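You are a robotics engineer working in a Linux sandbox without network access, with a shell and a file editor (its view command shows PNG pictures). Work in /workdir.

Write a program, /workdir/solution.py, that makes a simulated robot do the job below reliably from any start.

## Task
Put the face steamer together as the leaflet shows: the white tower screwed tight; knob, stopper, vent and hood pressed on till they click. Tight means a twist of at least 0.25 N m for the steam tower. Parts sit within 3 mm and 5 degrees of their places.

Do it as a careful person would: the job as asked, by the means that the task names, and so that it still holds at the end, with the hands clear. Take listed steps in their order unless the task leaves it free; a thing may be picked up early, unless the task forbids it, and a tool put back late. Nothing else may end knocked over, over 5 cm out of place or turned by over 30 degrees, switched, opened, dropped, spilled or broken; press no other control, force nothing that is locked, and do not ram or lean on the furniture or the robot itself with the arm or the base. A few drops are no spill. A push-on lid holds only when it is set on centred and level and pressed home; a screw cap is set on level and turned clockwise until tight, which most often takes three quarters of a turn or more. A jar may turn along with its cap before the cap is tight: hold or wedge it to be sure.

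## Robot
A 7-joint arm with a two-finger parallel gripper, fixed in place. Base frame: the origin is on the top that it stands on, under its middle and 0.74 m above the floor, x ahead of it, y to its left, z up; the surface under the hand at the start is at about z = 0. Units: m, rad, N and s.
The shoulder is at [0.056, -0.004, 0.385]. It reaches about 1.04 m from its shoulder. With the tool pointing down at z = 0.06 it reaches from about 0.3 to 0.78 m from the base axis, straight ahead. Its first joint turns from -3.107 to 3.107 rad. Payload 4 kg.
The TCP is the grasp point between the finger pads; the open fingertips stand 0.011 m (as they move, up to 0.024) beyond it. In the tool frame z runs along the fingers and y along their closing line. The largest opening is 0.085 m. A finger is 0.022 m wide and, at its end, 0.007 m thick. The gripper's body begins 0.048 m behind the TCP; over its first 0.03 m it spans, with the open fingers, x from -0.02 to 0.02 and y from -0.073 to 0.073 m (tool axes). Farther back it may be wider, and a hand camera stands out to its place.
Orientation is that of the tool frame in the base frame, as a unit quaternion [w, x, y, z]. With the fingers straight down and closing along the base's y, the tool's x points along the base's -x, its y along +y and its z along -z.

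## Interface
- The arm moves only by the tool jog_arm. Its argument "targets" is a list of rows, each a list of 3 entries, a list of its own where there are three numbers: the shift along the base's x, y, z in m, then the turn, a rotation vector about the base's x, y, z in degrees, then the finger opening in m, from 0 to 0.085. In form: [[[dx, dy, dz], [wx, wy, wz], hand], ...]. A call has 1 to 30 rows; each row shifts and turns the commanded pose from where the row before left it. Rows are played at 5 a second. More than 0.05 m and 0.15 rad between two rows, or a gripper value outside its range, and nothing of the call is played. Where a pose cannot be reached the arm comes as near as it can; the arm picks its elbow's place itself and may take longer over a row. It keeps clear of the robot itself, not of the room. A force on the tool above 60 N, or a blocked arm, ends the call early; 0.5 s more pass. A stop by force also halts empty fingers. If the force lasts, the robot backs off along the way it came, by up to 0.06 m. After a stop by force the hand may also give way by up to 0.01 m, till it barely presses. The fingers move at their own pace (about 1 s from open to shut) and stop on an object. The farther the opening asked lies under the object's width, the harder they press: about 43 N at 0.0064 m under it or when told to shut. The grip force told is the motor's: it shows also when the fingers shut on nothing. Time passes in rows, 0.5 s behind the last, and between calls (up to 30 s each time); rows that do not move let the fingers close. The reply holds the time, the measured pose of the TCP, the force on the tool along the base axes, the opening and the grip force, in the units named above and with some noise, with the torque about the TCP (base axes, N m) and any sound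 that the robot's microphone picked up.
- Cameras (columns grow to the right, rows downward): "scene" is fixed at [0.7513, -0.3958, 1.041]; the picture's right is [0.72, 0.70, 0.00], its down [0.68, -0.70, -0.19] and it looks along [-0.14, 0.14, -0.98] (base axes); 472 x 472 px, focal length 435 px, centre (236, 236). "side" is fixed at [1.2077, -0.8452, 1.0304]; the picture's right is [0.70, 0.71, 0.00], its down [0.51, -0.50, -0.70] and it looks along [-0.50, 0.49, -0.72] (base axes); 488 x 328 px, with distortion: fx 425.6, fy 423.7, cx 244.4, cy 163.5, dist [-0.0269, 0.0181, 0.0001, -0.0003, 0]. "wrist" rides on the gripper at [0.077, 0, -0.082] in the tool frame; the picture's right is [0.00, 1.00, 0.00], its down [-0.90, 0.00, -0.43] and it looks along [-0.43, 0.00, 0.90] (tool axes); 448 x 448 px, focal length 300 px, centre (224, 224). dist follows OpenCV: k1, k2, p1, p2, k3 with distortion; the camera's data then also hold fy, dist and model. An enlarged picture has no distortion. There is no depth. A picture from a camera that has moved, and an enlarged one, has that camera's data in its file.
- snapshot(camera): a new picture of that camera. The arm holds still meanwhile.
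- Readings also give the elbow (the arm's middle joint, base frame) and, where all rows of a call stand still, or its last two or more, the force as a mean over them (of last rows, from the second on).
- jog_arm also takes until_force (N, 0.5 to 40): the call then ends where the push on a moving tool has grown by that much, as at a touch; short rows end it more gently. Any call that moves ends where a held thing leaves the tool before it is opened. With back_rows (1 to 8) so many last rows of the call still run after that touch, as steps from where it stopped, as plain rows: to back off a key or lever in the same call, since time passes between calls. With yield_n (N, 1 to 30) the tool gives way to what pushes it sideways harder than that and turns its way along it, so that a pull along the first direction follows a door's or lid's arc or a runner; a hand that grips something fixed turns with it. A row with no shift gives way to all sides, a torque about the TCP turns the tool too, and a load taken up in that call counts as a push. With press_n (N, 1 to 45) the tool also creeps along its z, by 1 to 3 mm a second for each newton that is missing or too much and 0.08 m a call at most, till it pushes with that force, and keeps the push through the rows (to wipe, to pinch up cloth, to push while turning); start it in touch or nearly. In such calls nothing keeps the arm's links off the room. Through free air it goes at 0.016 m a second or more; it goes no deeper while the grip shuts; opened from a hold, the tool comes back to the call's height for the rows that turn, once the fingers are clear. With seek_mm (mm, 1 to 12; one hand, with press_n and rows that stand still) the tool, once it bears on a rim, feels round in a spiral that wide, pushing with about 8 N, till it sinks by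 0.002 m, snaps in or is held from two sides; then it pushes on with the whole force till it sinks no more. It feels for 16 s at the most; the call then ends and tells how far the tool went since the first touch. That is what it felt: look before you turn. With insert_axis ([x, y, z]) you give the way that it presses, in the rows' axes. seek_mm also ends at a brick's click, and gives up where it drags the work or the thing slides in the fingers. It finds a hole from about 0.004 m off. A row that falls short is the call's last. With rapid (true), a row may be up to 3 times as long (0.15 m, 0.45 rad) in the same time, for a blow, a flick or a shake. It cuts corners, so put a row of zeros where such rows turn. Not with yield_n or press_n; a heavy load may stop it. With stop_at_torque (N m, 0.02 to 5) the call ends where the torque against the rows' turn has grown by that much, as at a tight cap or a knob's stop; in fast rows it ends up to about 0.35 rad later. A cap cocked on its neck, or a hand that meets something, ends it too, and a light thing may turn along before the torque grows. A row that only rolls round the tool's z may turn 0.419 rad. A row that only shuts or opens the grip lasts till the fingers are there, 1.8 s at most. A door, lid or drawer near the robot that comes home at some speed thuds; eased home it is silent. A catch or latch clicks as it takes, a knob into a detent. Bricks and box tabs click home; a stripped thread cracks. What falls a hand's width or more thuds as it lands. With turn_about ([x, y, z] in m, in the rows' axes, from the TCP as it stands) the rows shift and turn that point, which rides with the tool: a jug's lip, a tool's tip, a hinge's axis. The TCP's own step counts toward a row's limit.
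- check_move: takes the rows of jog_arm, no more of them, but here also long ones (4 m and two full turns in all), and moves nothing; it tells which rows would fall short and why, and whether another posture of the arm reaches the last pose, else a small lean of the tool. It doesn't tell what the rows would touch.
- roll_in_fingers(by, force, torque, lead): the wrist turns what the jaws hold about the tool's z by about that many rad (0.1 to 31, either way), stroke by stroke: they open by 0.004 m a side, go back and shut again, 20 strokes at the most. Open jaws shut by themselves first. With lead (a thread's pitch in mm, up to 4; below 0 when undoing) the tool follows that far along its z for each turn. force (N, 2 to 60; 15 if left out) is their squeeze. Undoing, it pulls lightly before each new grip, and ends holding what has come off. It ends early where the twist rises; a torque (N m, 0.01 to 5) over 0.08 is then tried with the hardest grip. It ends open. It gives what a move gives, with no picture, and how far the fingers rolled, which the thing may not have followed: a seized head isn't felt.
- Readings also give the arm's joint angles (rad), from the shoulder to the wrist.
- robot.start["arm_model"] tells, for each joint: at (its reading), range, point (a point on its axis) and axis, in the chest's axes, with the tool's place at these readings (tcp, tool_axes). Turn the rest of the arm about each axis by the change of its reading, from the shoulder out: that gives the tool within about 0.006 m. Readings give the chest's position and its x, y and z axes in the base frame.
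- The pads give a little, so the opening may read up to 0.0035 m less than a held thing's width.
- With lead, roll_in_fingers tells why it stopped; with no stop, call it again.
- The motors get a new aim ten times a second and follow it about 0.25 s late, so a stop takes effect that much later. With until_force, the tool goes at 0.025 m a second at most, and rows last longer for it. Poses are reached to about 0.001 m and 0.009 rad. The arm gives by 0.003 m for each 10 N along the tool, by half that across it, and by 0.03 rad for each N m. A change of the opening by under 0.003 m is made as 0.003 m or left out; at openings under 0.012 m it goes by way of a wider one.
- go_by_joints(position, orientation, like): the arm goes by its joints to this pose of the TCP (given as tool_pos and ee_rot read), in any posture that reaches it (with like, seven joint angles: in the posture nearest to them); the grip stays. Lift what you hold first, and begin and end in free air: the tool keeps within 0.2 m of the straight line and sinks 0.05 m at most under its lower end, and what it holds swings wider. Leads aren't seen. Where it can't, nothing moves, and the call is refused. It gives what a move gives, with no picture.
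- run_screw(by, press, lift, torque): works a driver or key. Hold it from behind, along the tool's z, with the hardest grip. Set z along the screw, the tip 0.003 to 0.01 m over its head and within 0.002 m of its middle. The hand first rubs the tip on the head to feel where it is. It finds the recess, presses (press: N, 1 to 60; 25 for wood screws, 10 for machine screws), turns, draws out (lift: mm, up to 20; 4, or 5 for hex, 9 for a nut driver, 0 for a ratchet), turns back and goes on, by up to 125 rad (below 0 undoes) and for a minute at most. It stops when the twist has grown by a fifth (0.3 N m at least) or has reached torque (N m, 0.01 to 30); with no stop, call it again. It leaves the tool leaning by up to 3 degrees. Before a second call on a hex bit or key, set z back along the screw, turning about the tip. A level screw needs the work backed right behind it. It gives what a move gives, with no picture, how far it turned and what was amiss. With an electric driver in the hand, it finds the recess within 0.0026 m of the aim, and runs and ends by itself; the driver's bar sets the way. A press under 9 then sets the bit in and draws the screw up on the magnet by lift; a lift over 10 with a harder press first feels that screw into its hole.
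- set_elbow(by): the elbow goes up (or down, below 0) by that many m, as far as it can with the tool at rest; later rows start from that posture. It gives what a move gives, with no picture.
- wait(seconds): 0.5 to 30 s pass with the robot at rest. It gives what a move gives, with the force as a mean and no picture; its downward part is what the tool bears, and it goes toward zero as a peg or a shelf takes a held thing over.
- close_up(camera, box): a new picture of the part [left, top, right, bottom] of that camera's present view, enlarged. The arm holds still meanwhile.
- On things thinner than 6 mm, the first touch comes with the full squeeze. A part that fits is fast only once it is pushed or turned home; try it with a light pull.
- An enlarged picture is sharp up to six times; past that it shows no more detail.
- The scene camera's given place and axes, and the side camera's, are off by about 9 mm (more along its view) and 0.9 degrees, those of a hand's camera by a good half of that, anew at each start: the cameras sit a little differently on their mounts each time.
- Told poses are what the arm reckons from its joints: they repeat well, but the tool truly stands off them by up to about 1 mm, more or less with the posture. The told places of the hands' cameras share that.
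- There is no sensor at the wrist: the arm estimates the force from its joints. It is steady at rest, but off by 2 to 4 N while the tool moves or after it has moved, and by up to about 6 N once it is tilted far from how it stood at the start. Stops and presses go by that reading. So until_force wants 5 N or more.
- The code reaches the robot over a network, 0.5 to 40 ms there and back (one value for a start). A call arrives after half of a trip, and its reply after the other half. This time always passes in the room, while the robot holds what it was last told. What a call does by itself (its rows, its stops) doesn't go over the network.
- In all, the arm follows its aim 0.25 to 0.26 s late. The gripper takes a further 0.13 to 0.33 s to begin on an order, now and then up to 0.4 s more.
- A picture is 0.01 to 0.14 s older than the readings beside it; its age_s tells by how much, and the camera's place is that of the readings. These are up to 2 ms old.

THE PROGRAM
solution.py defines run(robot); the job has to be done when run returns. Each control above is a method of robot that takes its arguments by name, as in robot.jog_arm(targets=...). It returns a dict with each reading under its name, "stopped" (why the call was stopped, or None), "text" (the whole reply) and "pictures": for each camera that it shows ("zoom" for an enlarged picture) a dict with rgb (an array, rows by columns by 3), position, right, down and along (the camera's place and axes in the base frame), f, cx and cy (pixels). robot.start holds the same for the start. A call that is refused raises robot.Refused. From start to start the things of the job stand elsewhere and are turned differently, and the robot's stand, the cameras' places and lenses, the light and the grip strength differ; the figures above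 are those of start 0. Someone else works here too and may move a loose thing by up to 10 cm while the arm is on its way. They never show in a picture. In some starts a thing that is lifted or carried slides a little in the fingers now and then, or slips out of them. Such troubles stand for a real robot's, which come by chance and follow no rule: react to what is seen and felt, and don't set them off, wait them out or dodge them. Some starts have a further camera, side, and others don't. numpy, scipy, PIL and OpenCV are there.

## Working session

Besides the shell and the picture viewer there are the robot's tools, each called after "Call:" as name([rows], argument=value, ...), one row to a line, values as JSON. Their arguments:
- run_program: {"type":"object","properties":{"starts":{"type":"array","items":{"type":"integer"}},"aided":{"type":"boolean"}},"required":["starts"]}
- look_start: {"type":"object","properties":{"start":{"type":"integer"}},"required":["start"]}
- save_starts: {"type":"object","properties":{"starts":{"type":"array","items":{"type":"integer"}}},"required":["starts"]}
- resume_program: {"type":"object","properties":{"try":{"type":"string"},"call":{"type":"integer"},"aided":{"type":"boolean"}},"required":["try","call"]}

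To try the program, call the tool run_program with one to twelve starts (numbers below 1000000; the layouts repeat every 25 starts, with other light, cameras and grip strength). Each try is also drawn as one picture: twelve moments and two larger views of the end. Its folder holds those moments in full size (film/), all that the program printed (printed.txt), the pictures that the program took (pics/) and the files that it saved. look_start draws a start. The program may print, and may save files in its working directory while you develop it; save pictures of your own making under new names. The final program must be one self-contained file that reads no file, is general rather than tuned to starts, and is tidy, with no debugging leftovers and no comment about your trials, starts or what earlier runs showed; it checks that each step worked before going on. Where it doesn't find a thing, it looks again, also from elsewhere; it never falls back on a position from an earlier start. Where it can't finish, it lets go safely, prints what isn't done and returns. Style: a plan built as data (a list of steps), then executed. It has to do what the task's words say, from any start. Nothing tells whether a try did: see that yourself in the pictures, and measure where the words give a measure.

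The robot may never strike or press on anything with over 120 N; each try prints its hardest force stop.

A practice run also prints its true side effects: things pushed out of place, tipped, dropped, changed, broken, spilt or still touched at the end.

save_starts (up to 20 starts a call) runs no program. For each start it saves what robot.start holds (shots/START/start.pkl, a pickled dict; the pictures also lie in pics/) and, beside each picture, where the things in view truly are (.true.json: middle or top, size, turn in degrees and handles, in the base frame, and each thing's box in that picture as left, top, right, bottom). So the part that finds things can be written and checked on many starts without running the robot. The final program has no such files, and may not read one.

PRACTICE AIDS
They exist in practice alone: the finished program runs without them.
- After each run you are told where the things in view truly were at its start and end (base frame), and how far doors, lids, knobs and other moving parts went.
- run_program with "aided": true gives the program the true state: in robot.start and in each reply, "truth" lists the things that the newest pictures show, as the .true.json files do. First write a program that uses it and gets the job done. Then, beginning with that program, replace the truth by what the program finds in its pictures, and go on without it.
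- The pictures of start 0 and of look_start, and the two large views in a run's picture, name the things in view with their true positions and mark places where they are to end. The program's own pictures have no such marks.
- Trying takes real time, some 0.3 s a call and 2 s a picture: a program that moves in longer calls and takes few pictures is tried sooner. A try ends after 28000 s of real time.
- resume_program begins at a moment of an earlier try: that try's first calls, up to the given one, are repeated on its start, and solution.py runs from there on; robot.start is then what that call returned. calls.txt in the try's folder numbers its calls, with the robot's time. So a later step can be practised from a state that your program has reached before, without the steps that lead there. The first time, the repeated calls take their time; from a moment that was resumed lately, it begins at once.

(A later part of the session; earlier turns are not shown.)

```bash
cd /workdir; cat w/src/7_job.py
```

```text
# ------------------------------------------------------------------------------------- the job

# A step of the leaflet: the part, its seat on the base, the height of its foot (mm) when the hand lets
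# go of it and when it is home, how it is made fast, and for a push the jaws' gap and the height on
# the part (mm) at which the fingertips bear.
Step = namedtuple("Step", "part seat let_go home finish gap bear", defaults=(0, 0))
PLAN = [
    Step("knob", SteamerBase.SHAFT, 58.5, 53.6, "click", 0, 15.9),
    Step("filter", SteamerBase.NECK, 63, 28, "push", 0, 58),
    Step("seal", SteamerBase.NECK, 69, 52, "ease", 44.5, 8),
    Step("tower", SteamerBase.NECK, 66, 60, "screw"),
    Step("cup", SteamerBase.NECK, 112, 112, "rest"),
    Step("wick", SteamerBase.NECK, 118.5, 116, "rest"),
    Step("tank", SteamerBase.WELL, 28, 28, "rest"),
    Step("stopper", SteamerBase.WELL, 112.5, 111, "click", 0, 19.9),
    Step("vent", SteamerBase.NECK, 123.5, 122, "click", 0, 35),
    Step("hood", SteamerBase.NECK, 128, 127, "click", 63, 30),
]
TIGHT = 0.4  # N m; more than is asked for, since the arm only estimates it
ATTEMPTS = 8


class Job(Survey):
    """The steps of the assembly."""

    first_fit = first_match = None  # how the held part showed when it was taken

    def assemble(self, step):
        """Do one step, going on after a setback from wherever the part then is."""
        for attempt in range(1, ATTEMPTS + 1):
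            try:
                if step.part not in SHAPES["base"].fittings:
                    self.fetch(step)
                    self.insert(step)
                getattr(self, step.finish)(step)
                self.check(step)
                return
            except Setback as setback:
                print(f"{step.part}: {setback}")
                self.back_off()
                if attempt == ATTEMPTS:
                    raise

    def back_off(self):
        """Lift the hand clear, and note it if the part has left the fingers."""
        arm = self.arm
        if self.held and not arm.holding:
            self.lost.add(self.carried().name)
            self.held = None
        with contextlib.suppress(Setback):
            arm.move(blend(arm.aim, self.above_all(arm.aim), 0.02))

    # ----- taking and laying down

    def seated(self, step, height):
        """The step's part as it would stand on its seat at this height (mm)."""
        return Thing(step.part, Pose(self.find("base").pose.out(np.r_[step.seat[:2], height * MM]), np.eye(3)))

    def present_grasp(self):
        hold = HOLDS[self.held.name]
        return Grasp(self.in_hand.inverse(), hold.width, hold.width + hold.play, 0)

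    def way_in(self, step, grasp):
        """The best way to set the part on its seat with this grasp, or None."""
        hold = HOLDS[step.part]
        fingers = grasp.tool.out(hand_skin(round(hold.width / MM))[0])
        if fingers[:, 2].min() < hold.fitting - 0.002 or grasp.tool.R[2, 2] > -0.8:
            return None
        grasp = grasp._replace(opened=hold.width + hold.play, cost=0)
        return self.best_reach([self.seated(step, step.let_go)], [grasp], placing=True)

    def free_places(self, name, tilt):
        """The part at rest on bare places among the things, where it is easily reached."""
        view, radius = self.arm.look("scene"), SHAPES[name].size
        marked = view.detail * view.uncovered(self.arm.bodies("scene") + [self.things[name].skin])
        border = cv2.convexHull(np.array(self.seen_at, np.float32)[:, :2].copy())
        places = []
        for away, side in itertools.product(np.arange(0.36, 0.67, 0.03), np.arange(-110, 111, 4) * DEG):
            place = SHOULDER * [1, 1, 0] + about_z(side)[:, 0] * away
            disc = place + np.vstack([ring_points(radius * share, 0.01, 0.01)[0] for share in (0.3, 0.7, 1.1)])
            room = self.distance(disc, (name,), table=False).min()
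            if cv2.pointPolygonTest(border, place[:2].tolist(), False) > 0 and room > 0.01:
                places.append((10 * view.read(marked, disc).mean() - 30 * room
                               + norm(place - self.things[name].centre), place))
        chosen = []
        for _, place in sorted(places, key=lambda entry: entry[0]):
            if len(chosen) < 8 and all(norm(place - other) > 0.06 for other in chosen):
                chosen.append(place)
        headings = np.arange(0, 360, 30 if tilt else 360) * DEG
        return [resting(name, place, tilt * DEG, heading) for place in chosen for heading in headings]

    def best_pick(self, part, holds, onward):
        """The way to take a part that costs least together with the onward move; or None."""
        best, lowest, tried = None, np.inf, set()
        for reach in self.reaches([part], list(holds)):
            if reach.cost >= lowest:
                break
            key = reach.grasp.tool.p.tobytes() + reach.grasp.tool.R.tobytes()
            if key not in tried:
                tried.add(key)
                then = onward(reach.grasp)
                if then and reach.cost + then.cost < lowest:
                    best, lowest = reach, reach.cost + then.cost
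        return best

    def choose_pick(self, step):
        """A way to take the part: to fit it if possible, else to set it where it can be taken better."""
        part = self.find(step.part)
        reach = self.best_pick(part, grasps(part.name, FITTING_LEANS, fitting=True),
                               lambda grasp: self.way_in(step, grasp)) if part.tilt < 0.6 else None
        for tilt in sorted(LOOKS[part.name].tilts)[:2]:
            if reach is None:
                places = self.free_places(part.name, tilt)
                reach = self.best_pick(part, grasps(part.name, ANY_LEANS),
                                       lambda grasp: self.best_reach(places, [grasp], placing=True))
        if reach is None:
            self.lost.add(part.name)
            raise Setback("there is no way to take it")
        return reach

    def fetch(self, step):
        """Get the part into the hand, held so that it can be fitted."""
        self.find("base")
        for _ in range(4):
            if not self.held:
                self.pick(self.choose_pick(step))
            if self.way_in(step, self.present_grasp()):
                return
            self.put_down()
        raise Setback("it can't be held so that it can be fitted")

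    def pick(self, reach):
        arm, part, hold = self.arm, reach.part, HOLDS[reach.part.name]
        planned = part.centre
        arm.grip = reach.grasp.opened
        self.travel(self.above_all(reach.tool.shifted(UP * reach.rise)))
        self.scan()
        if self.things[part.name] is not part or self.room(reach.tool, hold.width, (part.name,)) < -0.002:
            raise Setback("things have been moved")
        for rise in (reach.rise, 0):
            arm.lower(self.hand_on(part, reach).shifted(UP * rise))
            if not self.sight(part, self.look_at(part)) or norm(part.centre - planned) > 0.012:
                self.lost.add(part.name)
                raise Setback("it is no longer where it was")
        arm.trim(self.hand_on(part, reach), 0.001)
        arm.set_grip(hold.width + 0.004)
        if not arm.close_on(hold.width, hold.squeeze) or not self.take_in_hand(part):
            arm.set_grip(reach.grasp.opened)
            self.lost.add(part.name)
            raise Setback("the fingers did not close on it as they should")
        arm.shift(UP * 0.03, 0.015)

    @staticmethod
    def hand_on(part, reach):
        """The tool's pose for a reach, now that the part's pose is known better."""
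        tools = [spun(part.pose, angle).times(reach.grasp.tool) for angle in spins(part.pose)]
        return min(tools, key=lambda tool: norm(turn_between(tool.R, reach.tool.R)))

    def look_at(self, part):
        return self.look(part.centre, 1.3 * part.shape.size + 0.008)

    def sight(self, part, view, free=None):
        """Fit a standing or lying part's pose from close by; returns whether it is there."""
        if free is None:
            free = ON_TABLE if part.tilt > 0.3 else freedom((10, 10, 0))
        refine(part, [view], self.present(part.name), free, COARSE + FINE)
        return edge_match(part, view, self.present(part.name))[0] > 0.3

    def take_in_hand(self, part):
        """Note how a part that has just been gripped sits in the hand; returns whether it is there."""
        tool, view, free = self.arm.tool, self.look_at(part), None
        if part.name == "wick":  # it is squeezed out of round, so its sides don't tell where it is
            part.pose = part.pose.shifted(-tool.R[:, 1] * tool.into(part.centre)[1])
            free = freedom((5, 0, 0), axes=np.column_stack([np.cross(tool.R[:, 1], UP), tool.R[:, 1], UP]))
        if not self.sight(part, view, free):
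            return False
        self.lost.discard(part.name)
        self.held, self.in_hand = part, tool.inverse().times(part.pose)
        self.first_match, pose = self.fit_in_hand(part.pose, view)
        self.first_fit = tool.inverse().times(pose)
        return True

    def fit_in_hand(self, pose, view):
        """How well, and at which pose near this one, a picture shows the part between the pads."""
        trial, others = Thing(self.held.name, pose), self.present(self.held.name)
        refine(trial, [view], others, freedom((3, 0, 3), (0, 4, 0), self.arm.tool.R), COARSE[2:] + FINE)
        return edge_match(trial, view, others)[0], trial.pose

    def check_hold(self):
        """Compare the part with how it looked when it was taken, and follow it if it has slid."""
        part, tool = self.carried(), self.arm.tool
        if not self.arm.holding:
            raise Setback("it has slipped out of the fingers")
        view, others = self.look_at(part), self.present(part.name)
        before = tool.times(self.first_fit)
        match, pose = self.fit_in_hand(before, view)
        pads, bar = tool.out(UP * (fingertip(self.arm.gap) - 0.008)), match + 0.1
        for swing in np.array([0, -8, 8, -18, 18, -30, 30]) * DEG if match < 0.72 * self.first_match else ():
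            trial = Thing(part.name, before.turned(tool.R[:, 1] * swing, pads))
            for _, shift in best_shifts(trial, view, others, 0.014, 0.0015, tool.R.T[::2], count=2):
                fit = self.fit_in_hand(trial.pose.shifted(shift), view)
                if fit[0] > max(match, bar):
                    match, pose = fit
        if match < 0.25:
            raise Setback("it doesn't show in the fingers")
        points = view.edges(Thing(part.name, before), others, 300)[0]
        change = pose.times(before.inverse())
        slide = norm(view.project(change.out(points)) - view.project(points)) * view.pixel_size(part.centre)
        if slide.mean() > 0.0007:
            part.pose = change.times(part.pose)
            self.in_hand, self.first_fit = tool.inverse().times(part.pose), tool.inverse().times(pose)

    def put_down(self):
        """Set the part in the hand on a bare place, upright if possible."""
        arm, part, reach = self.arm, self.held, None
        for tilt in sorted(LOOKS[part.name].tilts):
            reach = reach or self.best_reach(self.free_places(part.name, tilt), [self.present_grasp()], placing=True)
        if reach is None:
            raise Setback("there is no place to set it down")
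        self.travel(self.above_all(reach.tool.shifted(UP * reach.rise)))
        self.check_hold()
        reach = self.best_reach([reach.part], [self.present_grasp()], placing=True) or reach
        arm.lower(reach.tool.shifted(UP * 0.008))
        if not arm.feel(-UP * 0.016, 6) and part.name != "wick":
            raise Setback("it did not meet the table")
        self.let_go(part.shape.height)
        part.pose = Pose(np.r_[part.pose.p[:2], reach.part.pose.p[2]], reach.part.pose.R)

    def let_go(self, rise):
        hold = HOLDS[self.carried().name]
        self.held = None
        self.arm.set_grip(hold.width + hold.play)
        self.arm.shift(UP * min(rise, 0.04), 0.015)

    # ----- fitting

    def come_over(self, step, reach):
        """Bring the hand high over a seat, and see that the base is still there."""
        base = self.find("base")
        self.travel(self.above_all(reach.tool.shifted(UP * reach.rise)))
        self.scan()
        if "base" in self.lost or self.things["base"] is not base:
            raise Setback("the base has been moved")

    def sight_seat(self, step):
        """Fit the base's pose from close by, round a seat."""
        base = self.things["base"]
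        top = np.r_[step.seat[:2], base.shape.top_at(step.seat)]
        before = base.pose.out(top)
        view, others = self.look(before, max(0.055, 1.5 * SHAPES[step.part].radius)), self.present("base")
        refine(base, [view], others, freedom((5, 5, 0), (0, 0, 1)), COARSE[1:] + FINE)
        if edge_match(base, view, others)[0] < 0.35 or norm(base.pose.out(top) - before) > 0.006:
            self.lost.add("base")
            raise Setback("the base is no longer where it was")

    def tool_over(self, step, reach, grasp, height):
        """The tool's pose, facing as in the reach, with the part over its seat at this height (mm)."""
        tool = self.seated(step, height).pose.times(grasp.tool)
        heading = turn_between(tool.R, reach.tool.R)[2]
        for _ in range(3):
            heading += turn_between(about_z(heading) @ tool.R, reach.tool.R)[2]
        return tool.turned(UP * heading, self.seated(step, height).pose.p)

    def foot_height(self):
        return self.carried().pose.p[2] / MM

    def insert(self, step):
        """Set the part in the hand on its seat, and let go of it."""
        arm, base = self.arm, SHAPES["base"]
        reach = self.way_in(step, self.present_grasp())
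        self.come_over(step, reach)
        self.check_hold()
        if not self.way_in(step, self.present_grasp()):
            raise Setback("it has slid too far in the fingers")
        top = base.top_at(step.seat) / MM
        arm.lower(self.tool_over(step, reach, self.present_grasp(), top + 12))
        self.sight_seat(step)
        over = self.tool_over(step, reach, self.present_grasp(), top + 4)
        arm.lower(over)
        arm.trim(over)
        arm.clicked = False
        for force in (6, 14, np.clip(0.5 * arm.grip_force, 14, 26)):
            if self.foot_height() > step.let_go + 1.5:
                arm.feel(UP * (step.let_go - 3 - self.foot_height()) * MM, force)
        if self.foot_height() > step.let_go + 2:
            arm.press(12, 2, seek_mm=3)
            arm.press(2, 4)
        self.check_hold()
        if self.foot_height() > step.let_go + 2.5:
            raise Setback("it does not go onto its seat")
        height = max(self.foot_height(), step.home)
        self.note_fitted(step, height)
        self.let_go(0.03)

    def note_fitted(self, step, height):
        self.things.pop(step.part, None)
        SHAPES["base"].fittings[step.part] = (np.r_[step.seat[:2], height * MM], SHAPES[step.part])

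    def rest(self, step):
        """A part that only rests on its seat needs nothing more."""

    def click(self, step):
        self.push(step)
        if not self.arm.clicked:
            raise Setback("it did not click")

    def come_to_push(self, step, reach):
        """Bring the fingertips just over a part that stands on its seat."""
        self.arm.move(blend(self.arm.aim, self.above_all(self.arm.aim), 0.02))
        self.arm.grip = reach.grasp.opened
        self.come_over(step, reach)
        self.sight_seat(step)
        top = self.see_on_seat(step).skin[:, 2].max() / MM
        over = self.tool_over(step, reach, reach.grasp, top - step.bear + 5)
        self.arm.lower(over)
        self.arm.trim(over)

    def pushed_to(self, reach):
        """The height (mm) of the foot of the part on which the fingertips bear."""
        return self.arm.tool.times(reach.grasp.tool.inverse()).p[2] / MM

    def ways_to_push(self, step):
        holds = list(pushes(step.gap * MM, step.bear * MM))
        ways = self.reaches([self.seated(step, step.home)], holds, placing=True)
        first = next(ways, None)
        if first is None:
            raise Setback("there is no way to press on it")
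        across = (way for way in ways if abs(way.tool.R[:, 1] @ first.tool.R[:, 1]) < 0.3)
        return itertools.chain([first], itertools.islice(across, 1))

    def end_push(self, step, reach):
        self.arm.press(2, 5)
        height = self.pushed_to(reach)
        self.note_fitted(step, max(height, step.home))
        self.arm.shift(UP * 0.03, 0.015)
        if height > step.home + 2:
            raise Setback(f"it stands {height - step.home:.0f} mm too high")

    def push(self, step):
        """Press on a part from above, harder and harder, till it clicks or is home."""
        arm, reach = self.arm, next(self.ways_to_push(step))
        self.come_to_push(step, reach)
        arm.feel(UP * (step.home - 5 - self.pushed_to(reach)) * MM, 6)
        for force in (15, 25, 35, 45):
            for _ in range(6):
                before = self.pushed_to(reach)
                arm.press(force)
                if before - self.pushed_to(reach) < 1.5:
                    break
            if self.pushed_to(reach) < step.home + 1.5 and (arm.clicked or step.finish == "push"):
                break
        else:
            arm.follow([arm.aim.shifted(-UP * depth * MM) for depth in (1, 2, 3, 3, 3)])
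        self.end_push(step, reach)

    def ease(self, step):
        """Work a ring down its neck a little at a time, from two sides in turn so that it can't cock."""
        arm, ways = self.arm, list(self.ways_to_push(step))
        self.come_to_push(step, ways[0])
        height, force = self.pushed_to(ways[0]) - 5, 12
        for count, reach in zip(range(12), itertools.cycle(ways)):
            if count:
                self.travel(self.above_all(reach.tool))
                over = self.tool_over(step, reach, reach.grasp, step.let_go + 4)
                arm.lower(over)
                arm.trim(over)
            goal = height - 3.5 if height > step.home + 9 else step.home - 2
            arm.feel(UP * (goal - 0.3 * force - self.pushed_to(reach)) * MM, force)
            before, height = height, self.pushed_to(reach)
            if height < step.home + 1.5:
                break
            if before - height < 1:
                force = min(force + 7, 40)
        arm.press(force + 5)
        self.end_push(step, reach)

    def stroke(self, step):
        """Tool poses along a clockwise stroke with the fingers round the tower."""
        tower, hold, strokes = self.seated(step, step.home + 3), HOLDS[step.part], []
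        angles = np.arange(0, -2 * np.pi, -2 * np.pi / 64)
        for lean in FITTING_LEANS:
            grasp = next(grasps(step.part, [lean], fitting=True))
            tools = [spun(tower.pose, angle).times(grasp.tool) for angle in angles]
            costs = np.array([strain(tool) if min(self.room(tool.shifted(UP * lift), hold.width + hold.play, over=tower)
                                                  for lift in (0, 0.04)) > 0.003 else np.inf for tool in tools])
            for first, count in itertools.product(range(64), (25, 18, 12, 8, 5)):
                arc = np.arange(first, first + count) % 64
                strokes.append((costs[arc].max() + 25 / count, grasp, [tools[index] for index in arc]))
            cost, grasp, tools = min(strokes, key=lambda entry: entry[0])
            if cost < 2:
                break
        if cost == np.inf:
            raise Setback("there is no room to turn it")
        return Reach(cost, tower, grasp, tools[0], 0.04), tools

    def screw(self, step):
        """Turn the tower clockwise, stroke by stroke and pressing down on it, till it is tight."""
        arm, hold = self.arm, HOLDS[step.part]
        reach, tools = self.stroke(step)
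        arm.grip = hold.width + hold.play
        self.come_over(step, reach)
        self.sight_seat(step)
        self.see_on_seat(step)
        turned, tight = 0.0, False
        while not tight and turned < 8 * np.pi:
            start = self.tool_over(step, reach, reach.grasp, step.home + 3)
            shift = start.p - tools[0].p
            arm.lower(start)
            arm.trim(start, 0.001)
            if not arm.close_on(hold.width, hold.squeeze):
                arm.set_grip(hold.width + hold.play)
                raise Setback("the fingers did not close on it")
            try:
                tight = self.twist([tool.shifted(shift) for tool in tools[1:]])
            finally:
                arm.press(2, 4)
                arm.set_grip(hold.width + hold.play)
            done = [tool.shifted(shift) for tool in tools[:1 + np.argmin([norm(turn_between(arm.tool.R, tool.R)) for tool in tools])]]
            turned += max(len(done), 3) * 2 * np.pi / 64
            if not tight:
                arm.move(done[::-1])
                arm.raise_elbow()
                self.sight_seat(step)
        arm.shift(UP * 0.04, 0.015)
        if not tight:
            raise Setback("it does not get tight")
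        self.note_fitted(step, step.home)

    def twist(self, tools):
        """One stroke through these poses; returns whether it ended with the tower tight."""
        arm = self.arm
        force = float(np.clip(0.4 * arm.grip_force, 12, 22))
        down = dict(press_n=force, insert_axis=[0, 0, -1])
        axis = self.seated(PLAN[3], 0).pose.p
        bias = []
        for _ in range(3):
            arm.press(force, 2)
            bias.append(arm.reading["wrist_torque"][2])
        offset = arm.aim.p - tools[0].p
        if not arm.follow([tool.shifted(offset) for tool in tools], stop_at_torque=0.35, **down):
            return False
        firm = []
        for _ in range(14):
            arm.follow([arm.aim.turned(-UP * 0.025, axis)] * 3, **down)
            firm.append(arm.reading["wrist_torque"][2] - np.mean(bias) > TIGHT)
            if sum(firm[-6:]) == 4:
                return True
        return False

    # ----- checking

    def see_on_seat(self, step):
        """A fitted part at the height and tilt that a picture shows. If it isn't there, it is lost."""
        base, (place, _) = self.things["base"], SHAPES["base"].fittings.pop(step.part)
        expected = Thing(step.part, Pose(base.pose.out(place), np.eye(3)))
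        view, others = self.look(expected.centre + UP * 0.005, 1.3 * expected.shape.size + 0.012), self.present()

        def fitted(pose):
            part = Thing(step.part, pose)
            refine(part, [view], others, freedom((0.5, 0.5, 2), (3, 3, 0)), COARSE[2:] + FINE)
            return edge_match(part, view, others)[0], part

        match, part = fitted(expected.pose)
        bar = match + 0.1
        rise = base.shape.top_at(step.seat) - place[2]
        for lean in level_grid(10 * DEG, 10 * DEG, 10 * DEG).reshape(-1, 3) if match < 0.66 else ():
            trial = Thing(step.part, expected.pose.turned(lean, expected.centre).shifted(UP * rise / 2))
            for _, shift in best_shifts(trial, view, others, rise / 2 + 0.003, 0.0015, np.array([UP, 0 * UP]), 1):
                fit = fitted(trial.pose.shifted(shift))
                if fit[0] > max(match, bar):
                    match, part = fit
        if match < 0.35:
            self.things[step.part] = part
            self.lost.add(step.part)
            raise Setback("it is not on its seat")
        self.note_fitted(step, place[2] / MM)
        return part

    def check(self, step):
        """See that a part sits at its place. One that only rests there amiss is to be taken again."""
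        self.arm.move(blend(self.arm.aim, self.above_all(self.arm.aim), 0.02))
        with contextlib.suppress(Setback):
            self.sight_seat(step)
        self.find("base")
        part = self.see_on_seat(step)
        if part.pose.p[2] / MM > step.home + 4 or part.tilt > 6 * DEG:
            if step.finish == "rest":
                del SHAPES["base"].fittings[step.part]
                self.things[step.part] = part
            raise Setback("it does not sit right")
        self.note_fitted(step, step.home)
        print(f"{step.part}: in place")


def run(robot):
    SHAPES["base"] = SteamerBase()
    job, steps = Job(Arm(robot)), list(PLAN)
    try:
        job.look_round()
        while steps:
            job.assemble(steps[0])
            steps.pop(0)
    except Setback as setback:
        print(f"Stopped: {setback}. Not fitted: {', '.join(step.part for step in steps)}.")
        with contextlib.suppress(Setback):
            if job.held:
                job.put_down()
    job.back_off()
```

```bash
cd /workdir; cat w/src/3_vision.py w/src/3b_detect.py
```

```text
# ------------------------------------------------------------------------------------- vision

class View:
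    """A picture and its camera. `mount` holds the camera's offset from its told pose."""

    def __init__(self, picture, mount, gap=None):
        self.rgb, self.f, self.mount, self.gap = picture["rgb"], picture["f"], mount, gap
        self.middle = np.array([picture["cx"], picture["cy"]]) - 0.5
        axes = np.column_stack([picture[key] for key in ("right", "down", "along")])
        self.told = Pose(np.array(picture["position"]), Rotation.from_matrix(axes).as_matrix())
        self.tool = None if gap is None else self.told.times(CAMERA.inverse())
        self.gradients = {}

    @property
    def eye(self):
        return self.told.times(Pose(self.mount[:3], turn(self.mount[3:])))

    @cached_property
    def light(self):
        return np.log(self.rgb.astype(np.float32) + 20)

    @cached_property
    def colours(self):
        """Redness, blueness and brightness, each against the picture's usual one."""
        red, green, blue = cv2.split(cv2.GaussianBlur(self.light, (0, 0), 0.8))
        colours = np.dstack([red - green, blue - green, (red + green + blue) / 3])
        return colours - np.median(colours[:2 * len(colours) // 3], (0, 1))

    @cached_property
    def detail(self):
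        """How surely (0 to 1) each pixel lies at an edge or in a pattern."""
        band = norm(cv2.GaussianBlur(self.light, (0, 0), 1) - cv2.GaussianBlur(self.light, (0, 0), 2.5))
        return band ** 2 / (band ** 2 + max(0.03, 4 * np.median(band)) ** 2)

    def read(self, image, points):
        """An image's values where these points show; 0 outside the picture."""
        pixels = self.project(points)
        return (sample(image, pixels[..., 0], pixels[..., 1]).T * self.shows(pixels).T).T

    def uncovered(self, bodies):
        """An image that is 0 where these bodies, each given by its corners, show, and else 1."""
        image = np.ones(self.rgb.shape[:2], np.float32)
        for corners in bodies:
            corners = corners[self.eye.into(corners)[:, 2] > 0.02]
            if len(corners) > 2:
                pixels = self.project(corners).clip(-9999, 9999).astype(np.int32)
                cv2.fillConvexPoly(image, cv2.convexHull(pixels), 0)
        return image

    def project(self, points):
        local = self.eye.into(points)
        return self.middle + self.f * local[..., :2] / np.maximum(local[..., 2:], 1e-3)

    def at_height(self, pixels, height):
        """Where the rays through these pixels come down to this height."""
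        eye = self.eye
        flat = (pixels - self.middle) / self.f
        rays = np.concatenate([flat, np.ones_like(flat[..., :1])], -1) @ eye.R.T
        return eye.p + rays * (height - eye.p[2]) / np.minimum(rays[..., 2:], -1e-3)

    def shows(self, pixels, border=3):
        return ((pixels > border) & (pixels < np.array(self.rgb.shape[1::-1]) - 1 - border)).all(-1)

    def pixel_size(self, point):
        return max(self.eye.into(point)[2], 0.02) / self.f

    def blur_for(self, length, point):
        """The blur, in pixels, for matching edges to about this length at this point."""
        return 2 ** (round(2 * np.log2(max(1.0, length / self.pixel_size(point)))) / 2)

    def normals(self, points, directions):
        along = unit(self.project(points + directions * 1e-4) - self.project(points))
        return along[..., ::-1] * [-1, 1]

    def edge_strength(self, pixels, normals, blur):
        """How surely (0 to 1) and how strongly an edge with this normal passes each pixel."""
        if blur not in self.gradients:
            band = (cv2.GaussianBlur(self.light, (0, 0), blur)
                    - cv2.GaussianBlur(self.light, (0, 0), 3 * blur))
            slopes = [cv2.Sobel(band, cv2.CV_32F, *order, scale=blur / 2) for order in ((1, 0), (0, 1))]
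            self.gradients[blur] = slopes, max(0.025, 3 * np.median(np.abs(slopes[0][::3, ::3])))
        slopes, noise = self.gradients[blur]
        dx, dy = (sample(slope, pixels[..., 0], pixels[..., 1]) for slope in slopes)
        nx, ny = normals[..., :1].astype(np.float32), normals[..., 1:].astype(np.float32)
        strength = np.maximum(norm(dx * nx + dy * ny) - norm(dy * nx - dx * ny), 0) / 3 ** 0.5
        return strength ** 2 / (strength ** 2 + noise ** 2), strength

    def nearest_edges(self, pixels, normals, blur):
        """The offset along each normal to the most likely edge nearby, and a weight for it."""
        steps = np.linspace(-3, 3, 13)
        probes = pixels[:, None] + normals[:, None] * steps[:, None] * blur
        sure, strength = self.edge_strength(probes, normals[:, None], blur)
        before, here, after = strength[:, :-2], strength[:, 1:-1], strength[:, 2:]
        peak = (here >= before) & (here > after)
        best = np.arange(len(pixels)), np.argmax(peak * here * np.exp(-steps[1:-1] ** 2 / 6), 1)
        between = (before - after)[best] / np.minimum((before - 2 * here + after)[best], -1e-9) / 4
        return (steps[1:-1][best[1]] + between * peak[best]) * blur, (peak * sure[:, 1:-1])[best]

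    def in_sight(self, points, thing, others):
        """Which of a thing's points show, and what share that is of those that face the camera."""
        rays = unit(self.eye.p - points)[:, None]
        depths = np.r_[np.arange(0.0006, 0.004, 0.0008), np.arange(0.004, 2 * thing.shape.size, 0.003)]
        facing = thing.distance(points[:, None] + rays * depths[:, None]).min(1) > -0.00015
        seen = facing & self.shows(self.project(points))
        if self.tool is not None:
            seen &= ~self.behind_hand(points)
        for other in others:
            nearest = (rays[:, 0] * (other.centre - points)).sum(1)
            passing = points + rays[:, 0] * np.maximum(nearest, 0)[:, None]
            close = seen & (norm(passing - other.centre) < other.shape.size)
            if other.name not in (thing.name, "leaflet") and close.any():
                depths = np.arange(-other.shape.size, other.shape.size, 0.003)
                depths = np.maximum(nearest[close, None] + depths, 0.002)
                probes = points[close, None] + rays[close] * depths[..., None]
                seen[close] = other.distance(probes).min(1) > 0.0004
        return seen, seen.sum() / max(facing.sum(), 1)

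    def behind_hand(self, points):
        start = self.tool.into(self.eye.p)
        ray = self.tool.into(points) - start + 1e-9
        hidden = np.zeros(len(points), bool)
        for centre, half in hand_boxes(round(self.gap / MM))[:9]:
            ends = [(centre + sign * (half + 0.001) - start) / ray for sign in (-1, 1)]
            enter, leave = np.minimum(*ends).max(1), np.maximum(*ends).min(1)
            hidden |= (enter < leave) & (enter < 1) & (leave > 0)
        return hidden

    def edges(self, thing, others, count):
        """Points on a thing's visible edges, their directions, and the share not hidden or cut off."""
        step = 20 * thing.shape.size / count
        points, directions = thing.shape.outline(thing.pose.into(self.eye.p), step)
        points, directions = thing.pose.out(points), directions @ thing.pose.R.T
        seen, share = self.in_sight(points, thing, others)
        return points[seen], directions[seen], share


def freedom(shift, spin=(0, 0, 0), axes=np.eye(3)):
    """How far a fit may be expected to shift (mm) and turn (degrees) a thing along these axes."""
    return np.kron(np.eye(2), axes) * np.r_[np.multiply(shift, MM), np.multiply(spin, DEG)]


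ON_TABLE = freedom((10, 10, 0), (0, 0, 10))
COARSE, FINE = (0.002, 0.002, 0.001, 0.0005, 0.0005), (0.0005, 0.00025, 0.00025, 0.00025)


def refine(thing, views, others, free, lengths, mount_free=None):
    """Move a thing, and with mount_free the views' camera too, till its edges lie on the pictures'."""
    spread = np.zeros(6) if mount_free is None else mount_free
    total = np.zeros(12)
    for length in lengths:
        slopes, offsets, weights, blurs = [], [], [], []
        for view in views:
            points, directions, _ = view.edges(thing, others, 400)
            if len(points) < 10:
                continue
            eye, blur = view.eye, view.blur_for(length, thing.centre)
            normals = view.normals(points, directions)
            offset, weight = view.nearest_edges(view.project(points), normals, blur)
            local = eye.into(points)
            pull = np.c_[normals, -(normals * local[:, :2]).sum(1) / local[:, 2]] * view.f / local[:, 2:]
            world = pull @ eye.R.T
            slopes.append(np.c_[np.c_[world, np.cross(points - thing.centre, world)] @ free,
                                -np.c_[pull, np.cross(local, pull)] * spread])
            offsets.append(offset)
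            weights.append(weight)
            blurs.append(np.full(len(points), blur))
        if not slopes:
            return
        blur = np.concatenate(blurs)
        slope, offset = np.vstack(slopes) / blur[:, None], np.concatenate(offsets) / blur
        step = np.zeros(12)
        for _ in range(6):
            weight = 0.5 * np.concatenate(weights) / (1 + ((offset - slope @ step) / 0.7) ** 2)
            step = np.linalg.solve(slope.T @ (slope * weight[:, None]) + np.eye(12),
                                   slope.T @ (weight * offset) - total)
        total += step
        move = free @ step[:6]
        thing.pose = thing.pose.turned(move[3:], thing.centre).shifted(move[:3])
        views[0].mount += spread * step[6:]


def edge_match(thing, view, others, length=0.0005):
    """The share of a thing's visible edges that the picture shows, and how much of it is in view."""
    points, directions, share = view.edges(thing, others, 300)
    if len(points) < 10:
        return 0.0, 0.0
    blur = view.blur_for(length, thing.centre)
    offset, weight = view.nearest_edges(view.project(points), view.normals(points, directions), blur)
    return (weight * np.exp(-(offset / blur) ** 2 / 2)).mean(), share


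def best_shifts(thing, view, others, reach, step, axes=np.eye(3)[:2], count=3):
    """The shifts along two axes, within reach, at which a thing's edges match best, with scores."""
    points, directions, _ = view.edges(thing, others, 110)
    if len(points) < 10:
        return []
    shifts = level_grid(reach, reach, step)[..., :2] @ axes
    pixels = view.project(points + shifts[:, :, None])
    blur = view.blur_for(0.6 * step, thing.centre)
    sure, strength = view.edge_strength(pixels, view.normals(points, directions), blur)
    scores = ((sure + strength / (strength + 0.2)) * view.shows(pixels)).mean(-1).astype(np.float32)
    peaks = np.argwhere(scores >= cv2.dilate(scores, np.ones((5, 5))))
    peaks = sorted(map(tuple, peaks), key=lambda peak: -scores[peak])[:count]
    return [(scores[peak], shifts[peak]) for peak in peaks]



# ------------------------------------------------------------------------------------- detection

# Redness and blueness of the paints, and the tilts (degrees) at which things rest, usual one first.
PURPLE, YELLOW, TEAL, BLUE = (0.1, 0.26), (0.08, -0.36), (-0.34, -0.05), (-0.24, 0.16)
WHITE, GREY = (0.0, 0.0), (-0.015, 0.035)
Looks = namedtuple("Looks", "paint tilts")
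LOOKS = {
    "base": Looks(WHITE, (0,)),
    "hood": Looks(PURPLE, (0, 66, 180)),
    "tank": Looks(BLUE, (0, 90, 180)),
    "vent": Looks(PURPLE, (0, 97, 180)),
    "tower": Looks(PURPLE, (90, 0, 180)),
    "seal": Looks(TEAL, (0, 90)),
    "wick": Looks(YELLOW, (0, 90)),
    "knob": Looks(PURPLE, (0, 90, 180)),
    "filter": Looks(GREY, (0, 90, 115)),
    "cup": Looks(GREY, (0, 80, 180)),
    "stopper": Looks(GREY, (0, 64, 90, 180)),
}
TOWER_BAND = 0.0164  # the tower is white above this height
ROUGH = freedom((10, 10, 4), (0, 0, 10))


def like_paint(colours, paint):
    return np.exp(-(norm(colours[..., :2] - paint) / (0.12 + 0.2 * norm(paint))) ** 2)


def colour_match(thing, view, others):
    """How well (0 to 1) the picture shows a thing's paint where the thing would be."""
    skin = thing.shape.skin[::1 + len(thing.shape.skin) // 200]
    points = thing.pose.out(skin)
    seen, _ = view.in_sight(points, thing, others)
    white = (skin[:, 2] > TOWER_BAND) & (thing.name == "tower")
    shares = [like_paint(view.read(view.colours, points[seen & zone]), paint).mean()
              for zone, paint in ((white, WHITE), (~white, LOOKS[thing.name].paint))
              if (seen & zone).any()]
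    return min(shares, default=0.0)


def hints(view, name, uncovered, middle, count):
    """The places round the middle of the work where a picture most suggests a thing."""
    shape, paint = SHAPES[name], LOOKS[name].paint
    sign = like_paint(view.colours, paint).astype(np.float32)
    if paint == WHITE:
        sign *= np.clip(view.colours[..., 2] / 0.25, 0, 1) * (0.5 + view.detail)
    elif paint == GREY:
        sign *= view.detail * np.clip(0.5 - view.colours[..., 2] / 0.4, 0, 1)
    step = shape.radius / 5 + 0.001
    grid = view.at_height(view.middle, shape.centre[2]) + level_grid(0.7, 0.7, step)
    sign = cv2.GaussianBlur(view.read(sign * uncovered, grid), (0, 0), 0.7 * shape.radius / step)
    sign *= np.exp(-(norm(grid - middle) / 0.56) ** 6) * (box_distance(grid, *STAND) > 0.01)
    peaks = (sign >= cv2.dilate(sign, np.ones((7, 7)))) & (sign > max(0.03, 0.25 * sign.max()))
    return grid[peaks][np.argsort(-sign[peaks])[:count]]


def resting(name, place, tilt, heading):
    """A thing that rests on the table with its middle over this place."""
    shape, R = SHAPES[name], about_z(heading) @ about_y(tilt)
    lowest = (shape.skin @ R[2]).min() if tilt else 0.0
    return Thing(name, Pose(np.r_[(place - R @ shape.centre)[:2], -lowest], R))


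def likeness(thing, view, others):
    edges, share = edge_match(thing, view, others)
    return edges * colour_match(thing, view, others) * min(1, share / 0.5)


def collides(thing, others):
    return any(other.distance(thing.skin).min() < -0.005 for other in others
               if other.name not in (thing.name, "leaflet"))


def candidates(view, name, places, tilts, others, free):
    """Poses near these places at which a picture may show a thing, with their likeness, best first."""
    size, rough = SHAPES[name].size, []
    step = np.clip(size / 12, 0.002, 0.005)
    for place, tilt in itertools.product(places, tilts):
        turns = 36 if name == "base" else 24 if 0 < tilt < 180 else 1
        for heading in np.arange(turns) * 2 * np.pi / turns:
            thing = resting(name, place, tilt * DEG, heading)
            for score, shift in best_shifts(thing, view, [], min(size, 0.06), step, count=1):
                thing.pose = thing.pose.shifted(shift)
                rough.append((score, thing))
    rough = sorted(rough, key=lambda entry: -entry[0])[:20]
    rough = [(score * colour_match(thing, view, others), thing) for score, thing in rough
             if not collides(thing, others)]
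    found = []
    for _, thing in sorted(rough, key=lambda entry: -entry[0])[:4]:
        refine(thing, [view], others, free, (step, step / 2) + COARSE[2:])
        found.append((likeness(thing, view, others), thing))
    return sorted(found, key=lambda entry: -entry[0])


def leaflet_signs(view, uncovered):
    """An image of how printed and how white each place is, and whether it can be seen."""
    pixel = view.pixel_size(view.at_height(view.middle, 0))

    def closed(image, width):
        disc = cv2.getStructuringElement(cv2.MORPH_ELLIPSE, (int(width / pixel) | 1,) * 2)
        return cv2.morphologyEx(image, cv2.MORPH_CLOSE, disc)

    white = view.colours[..., 2] - norm(view.colours[..., :2])
    paper = np.clip((closed(white, 0.035) + 0.1) / 0.15, 0, 1)
    printed = closed(cv2.GaussianBlur(view.detail, (0, 0), 1), 0.035)
    return np.dstack([printed * paper, closed(white, 0.012), uncovered]).astype(np.float32)


def best_leaflet(views, signs, origin, headings, offsets, margin):
    """Of these headings, and offsets in the leaflet's axes, the pose that looks most like the card."""
    shape, poses = SHAPES["leaflet"], []
    face = shape.on_face(np.array(list(itertools.product(np.linspace(-0.85, 0.85, 8),
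                                                         np.linspace(0.1, 0.9, 5)))))
    rim, along = shape.outline(None, 0.035)
    inward = margin * np.cross(along, unit(np.cross(*shape.FACE)))
    for R in map(about_z, headings):
        places, score = origin + offsets @ R.T, 0
        for view, image in zip(views, signs):
            card, inside, outside = (view.read(image, places[:, None] + points @ R.T)
                                     for points in (face, rim + inward, rim - inward))
            rise = np.clip((inside[..., 1] - outside[..., 1]) / 0.15, -1, 1) - 0.5 * outside[..., 0] - 0.1
            score = score + (((card[..., 0] - 0.2) * card[..., 2]).sum(1)
                             + (rise * inside[..., 2] * outside[..., 2]).sum(1))
        poses.append((score.max(), Pose(places[score.argmax()], R)))
    return max(poses, key=lambda entry: entry[0])[1]


def find_leaflet(views, signs, middle):
    """The leaflet: a white, printed card that faces the middle of the work."""
    rough = best_leaflet(views, signs, middle, np.arange(0, 360, 4) * DEG,
                         level_grid(0.45, 0.21, 0.015).reshape(-1, 3) + [0, 0.4, 0], 0.01)
    headings = np.arctan2(rough.R[1, 0], rough.R[0, 0]) + np.arange(-6, 7) * DEG
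    return Thing("leaflet", best_leaflet(views, signs, rough.p, headings,
                                         level_grid(0.024, 0.024, 0.003).reshape(-1, 3), 0.005))
```

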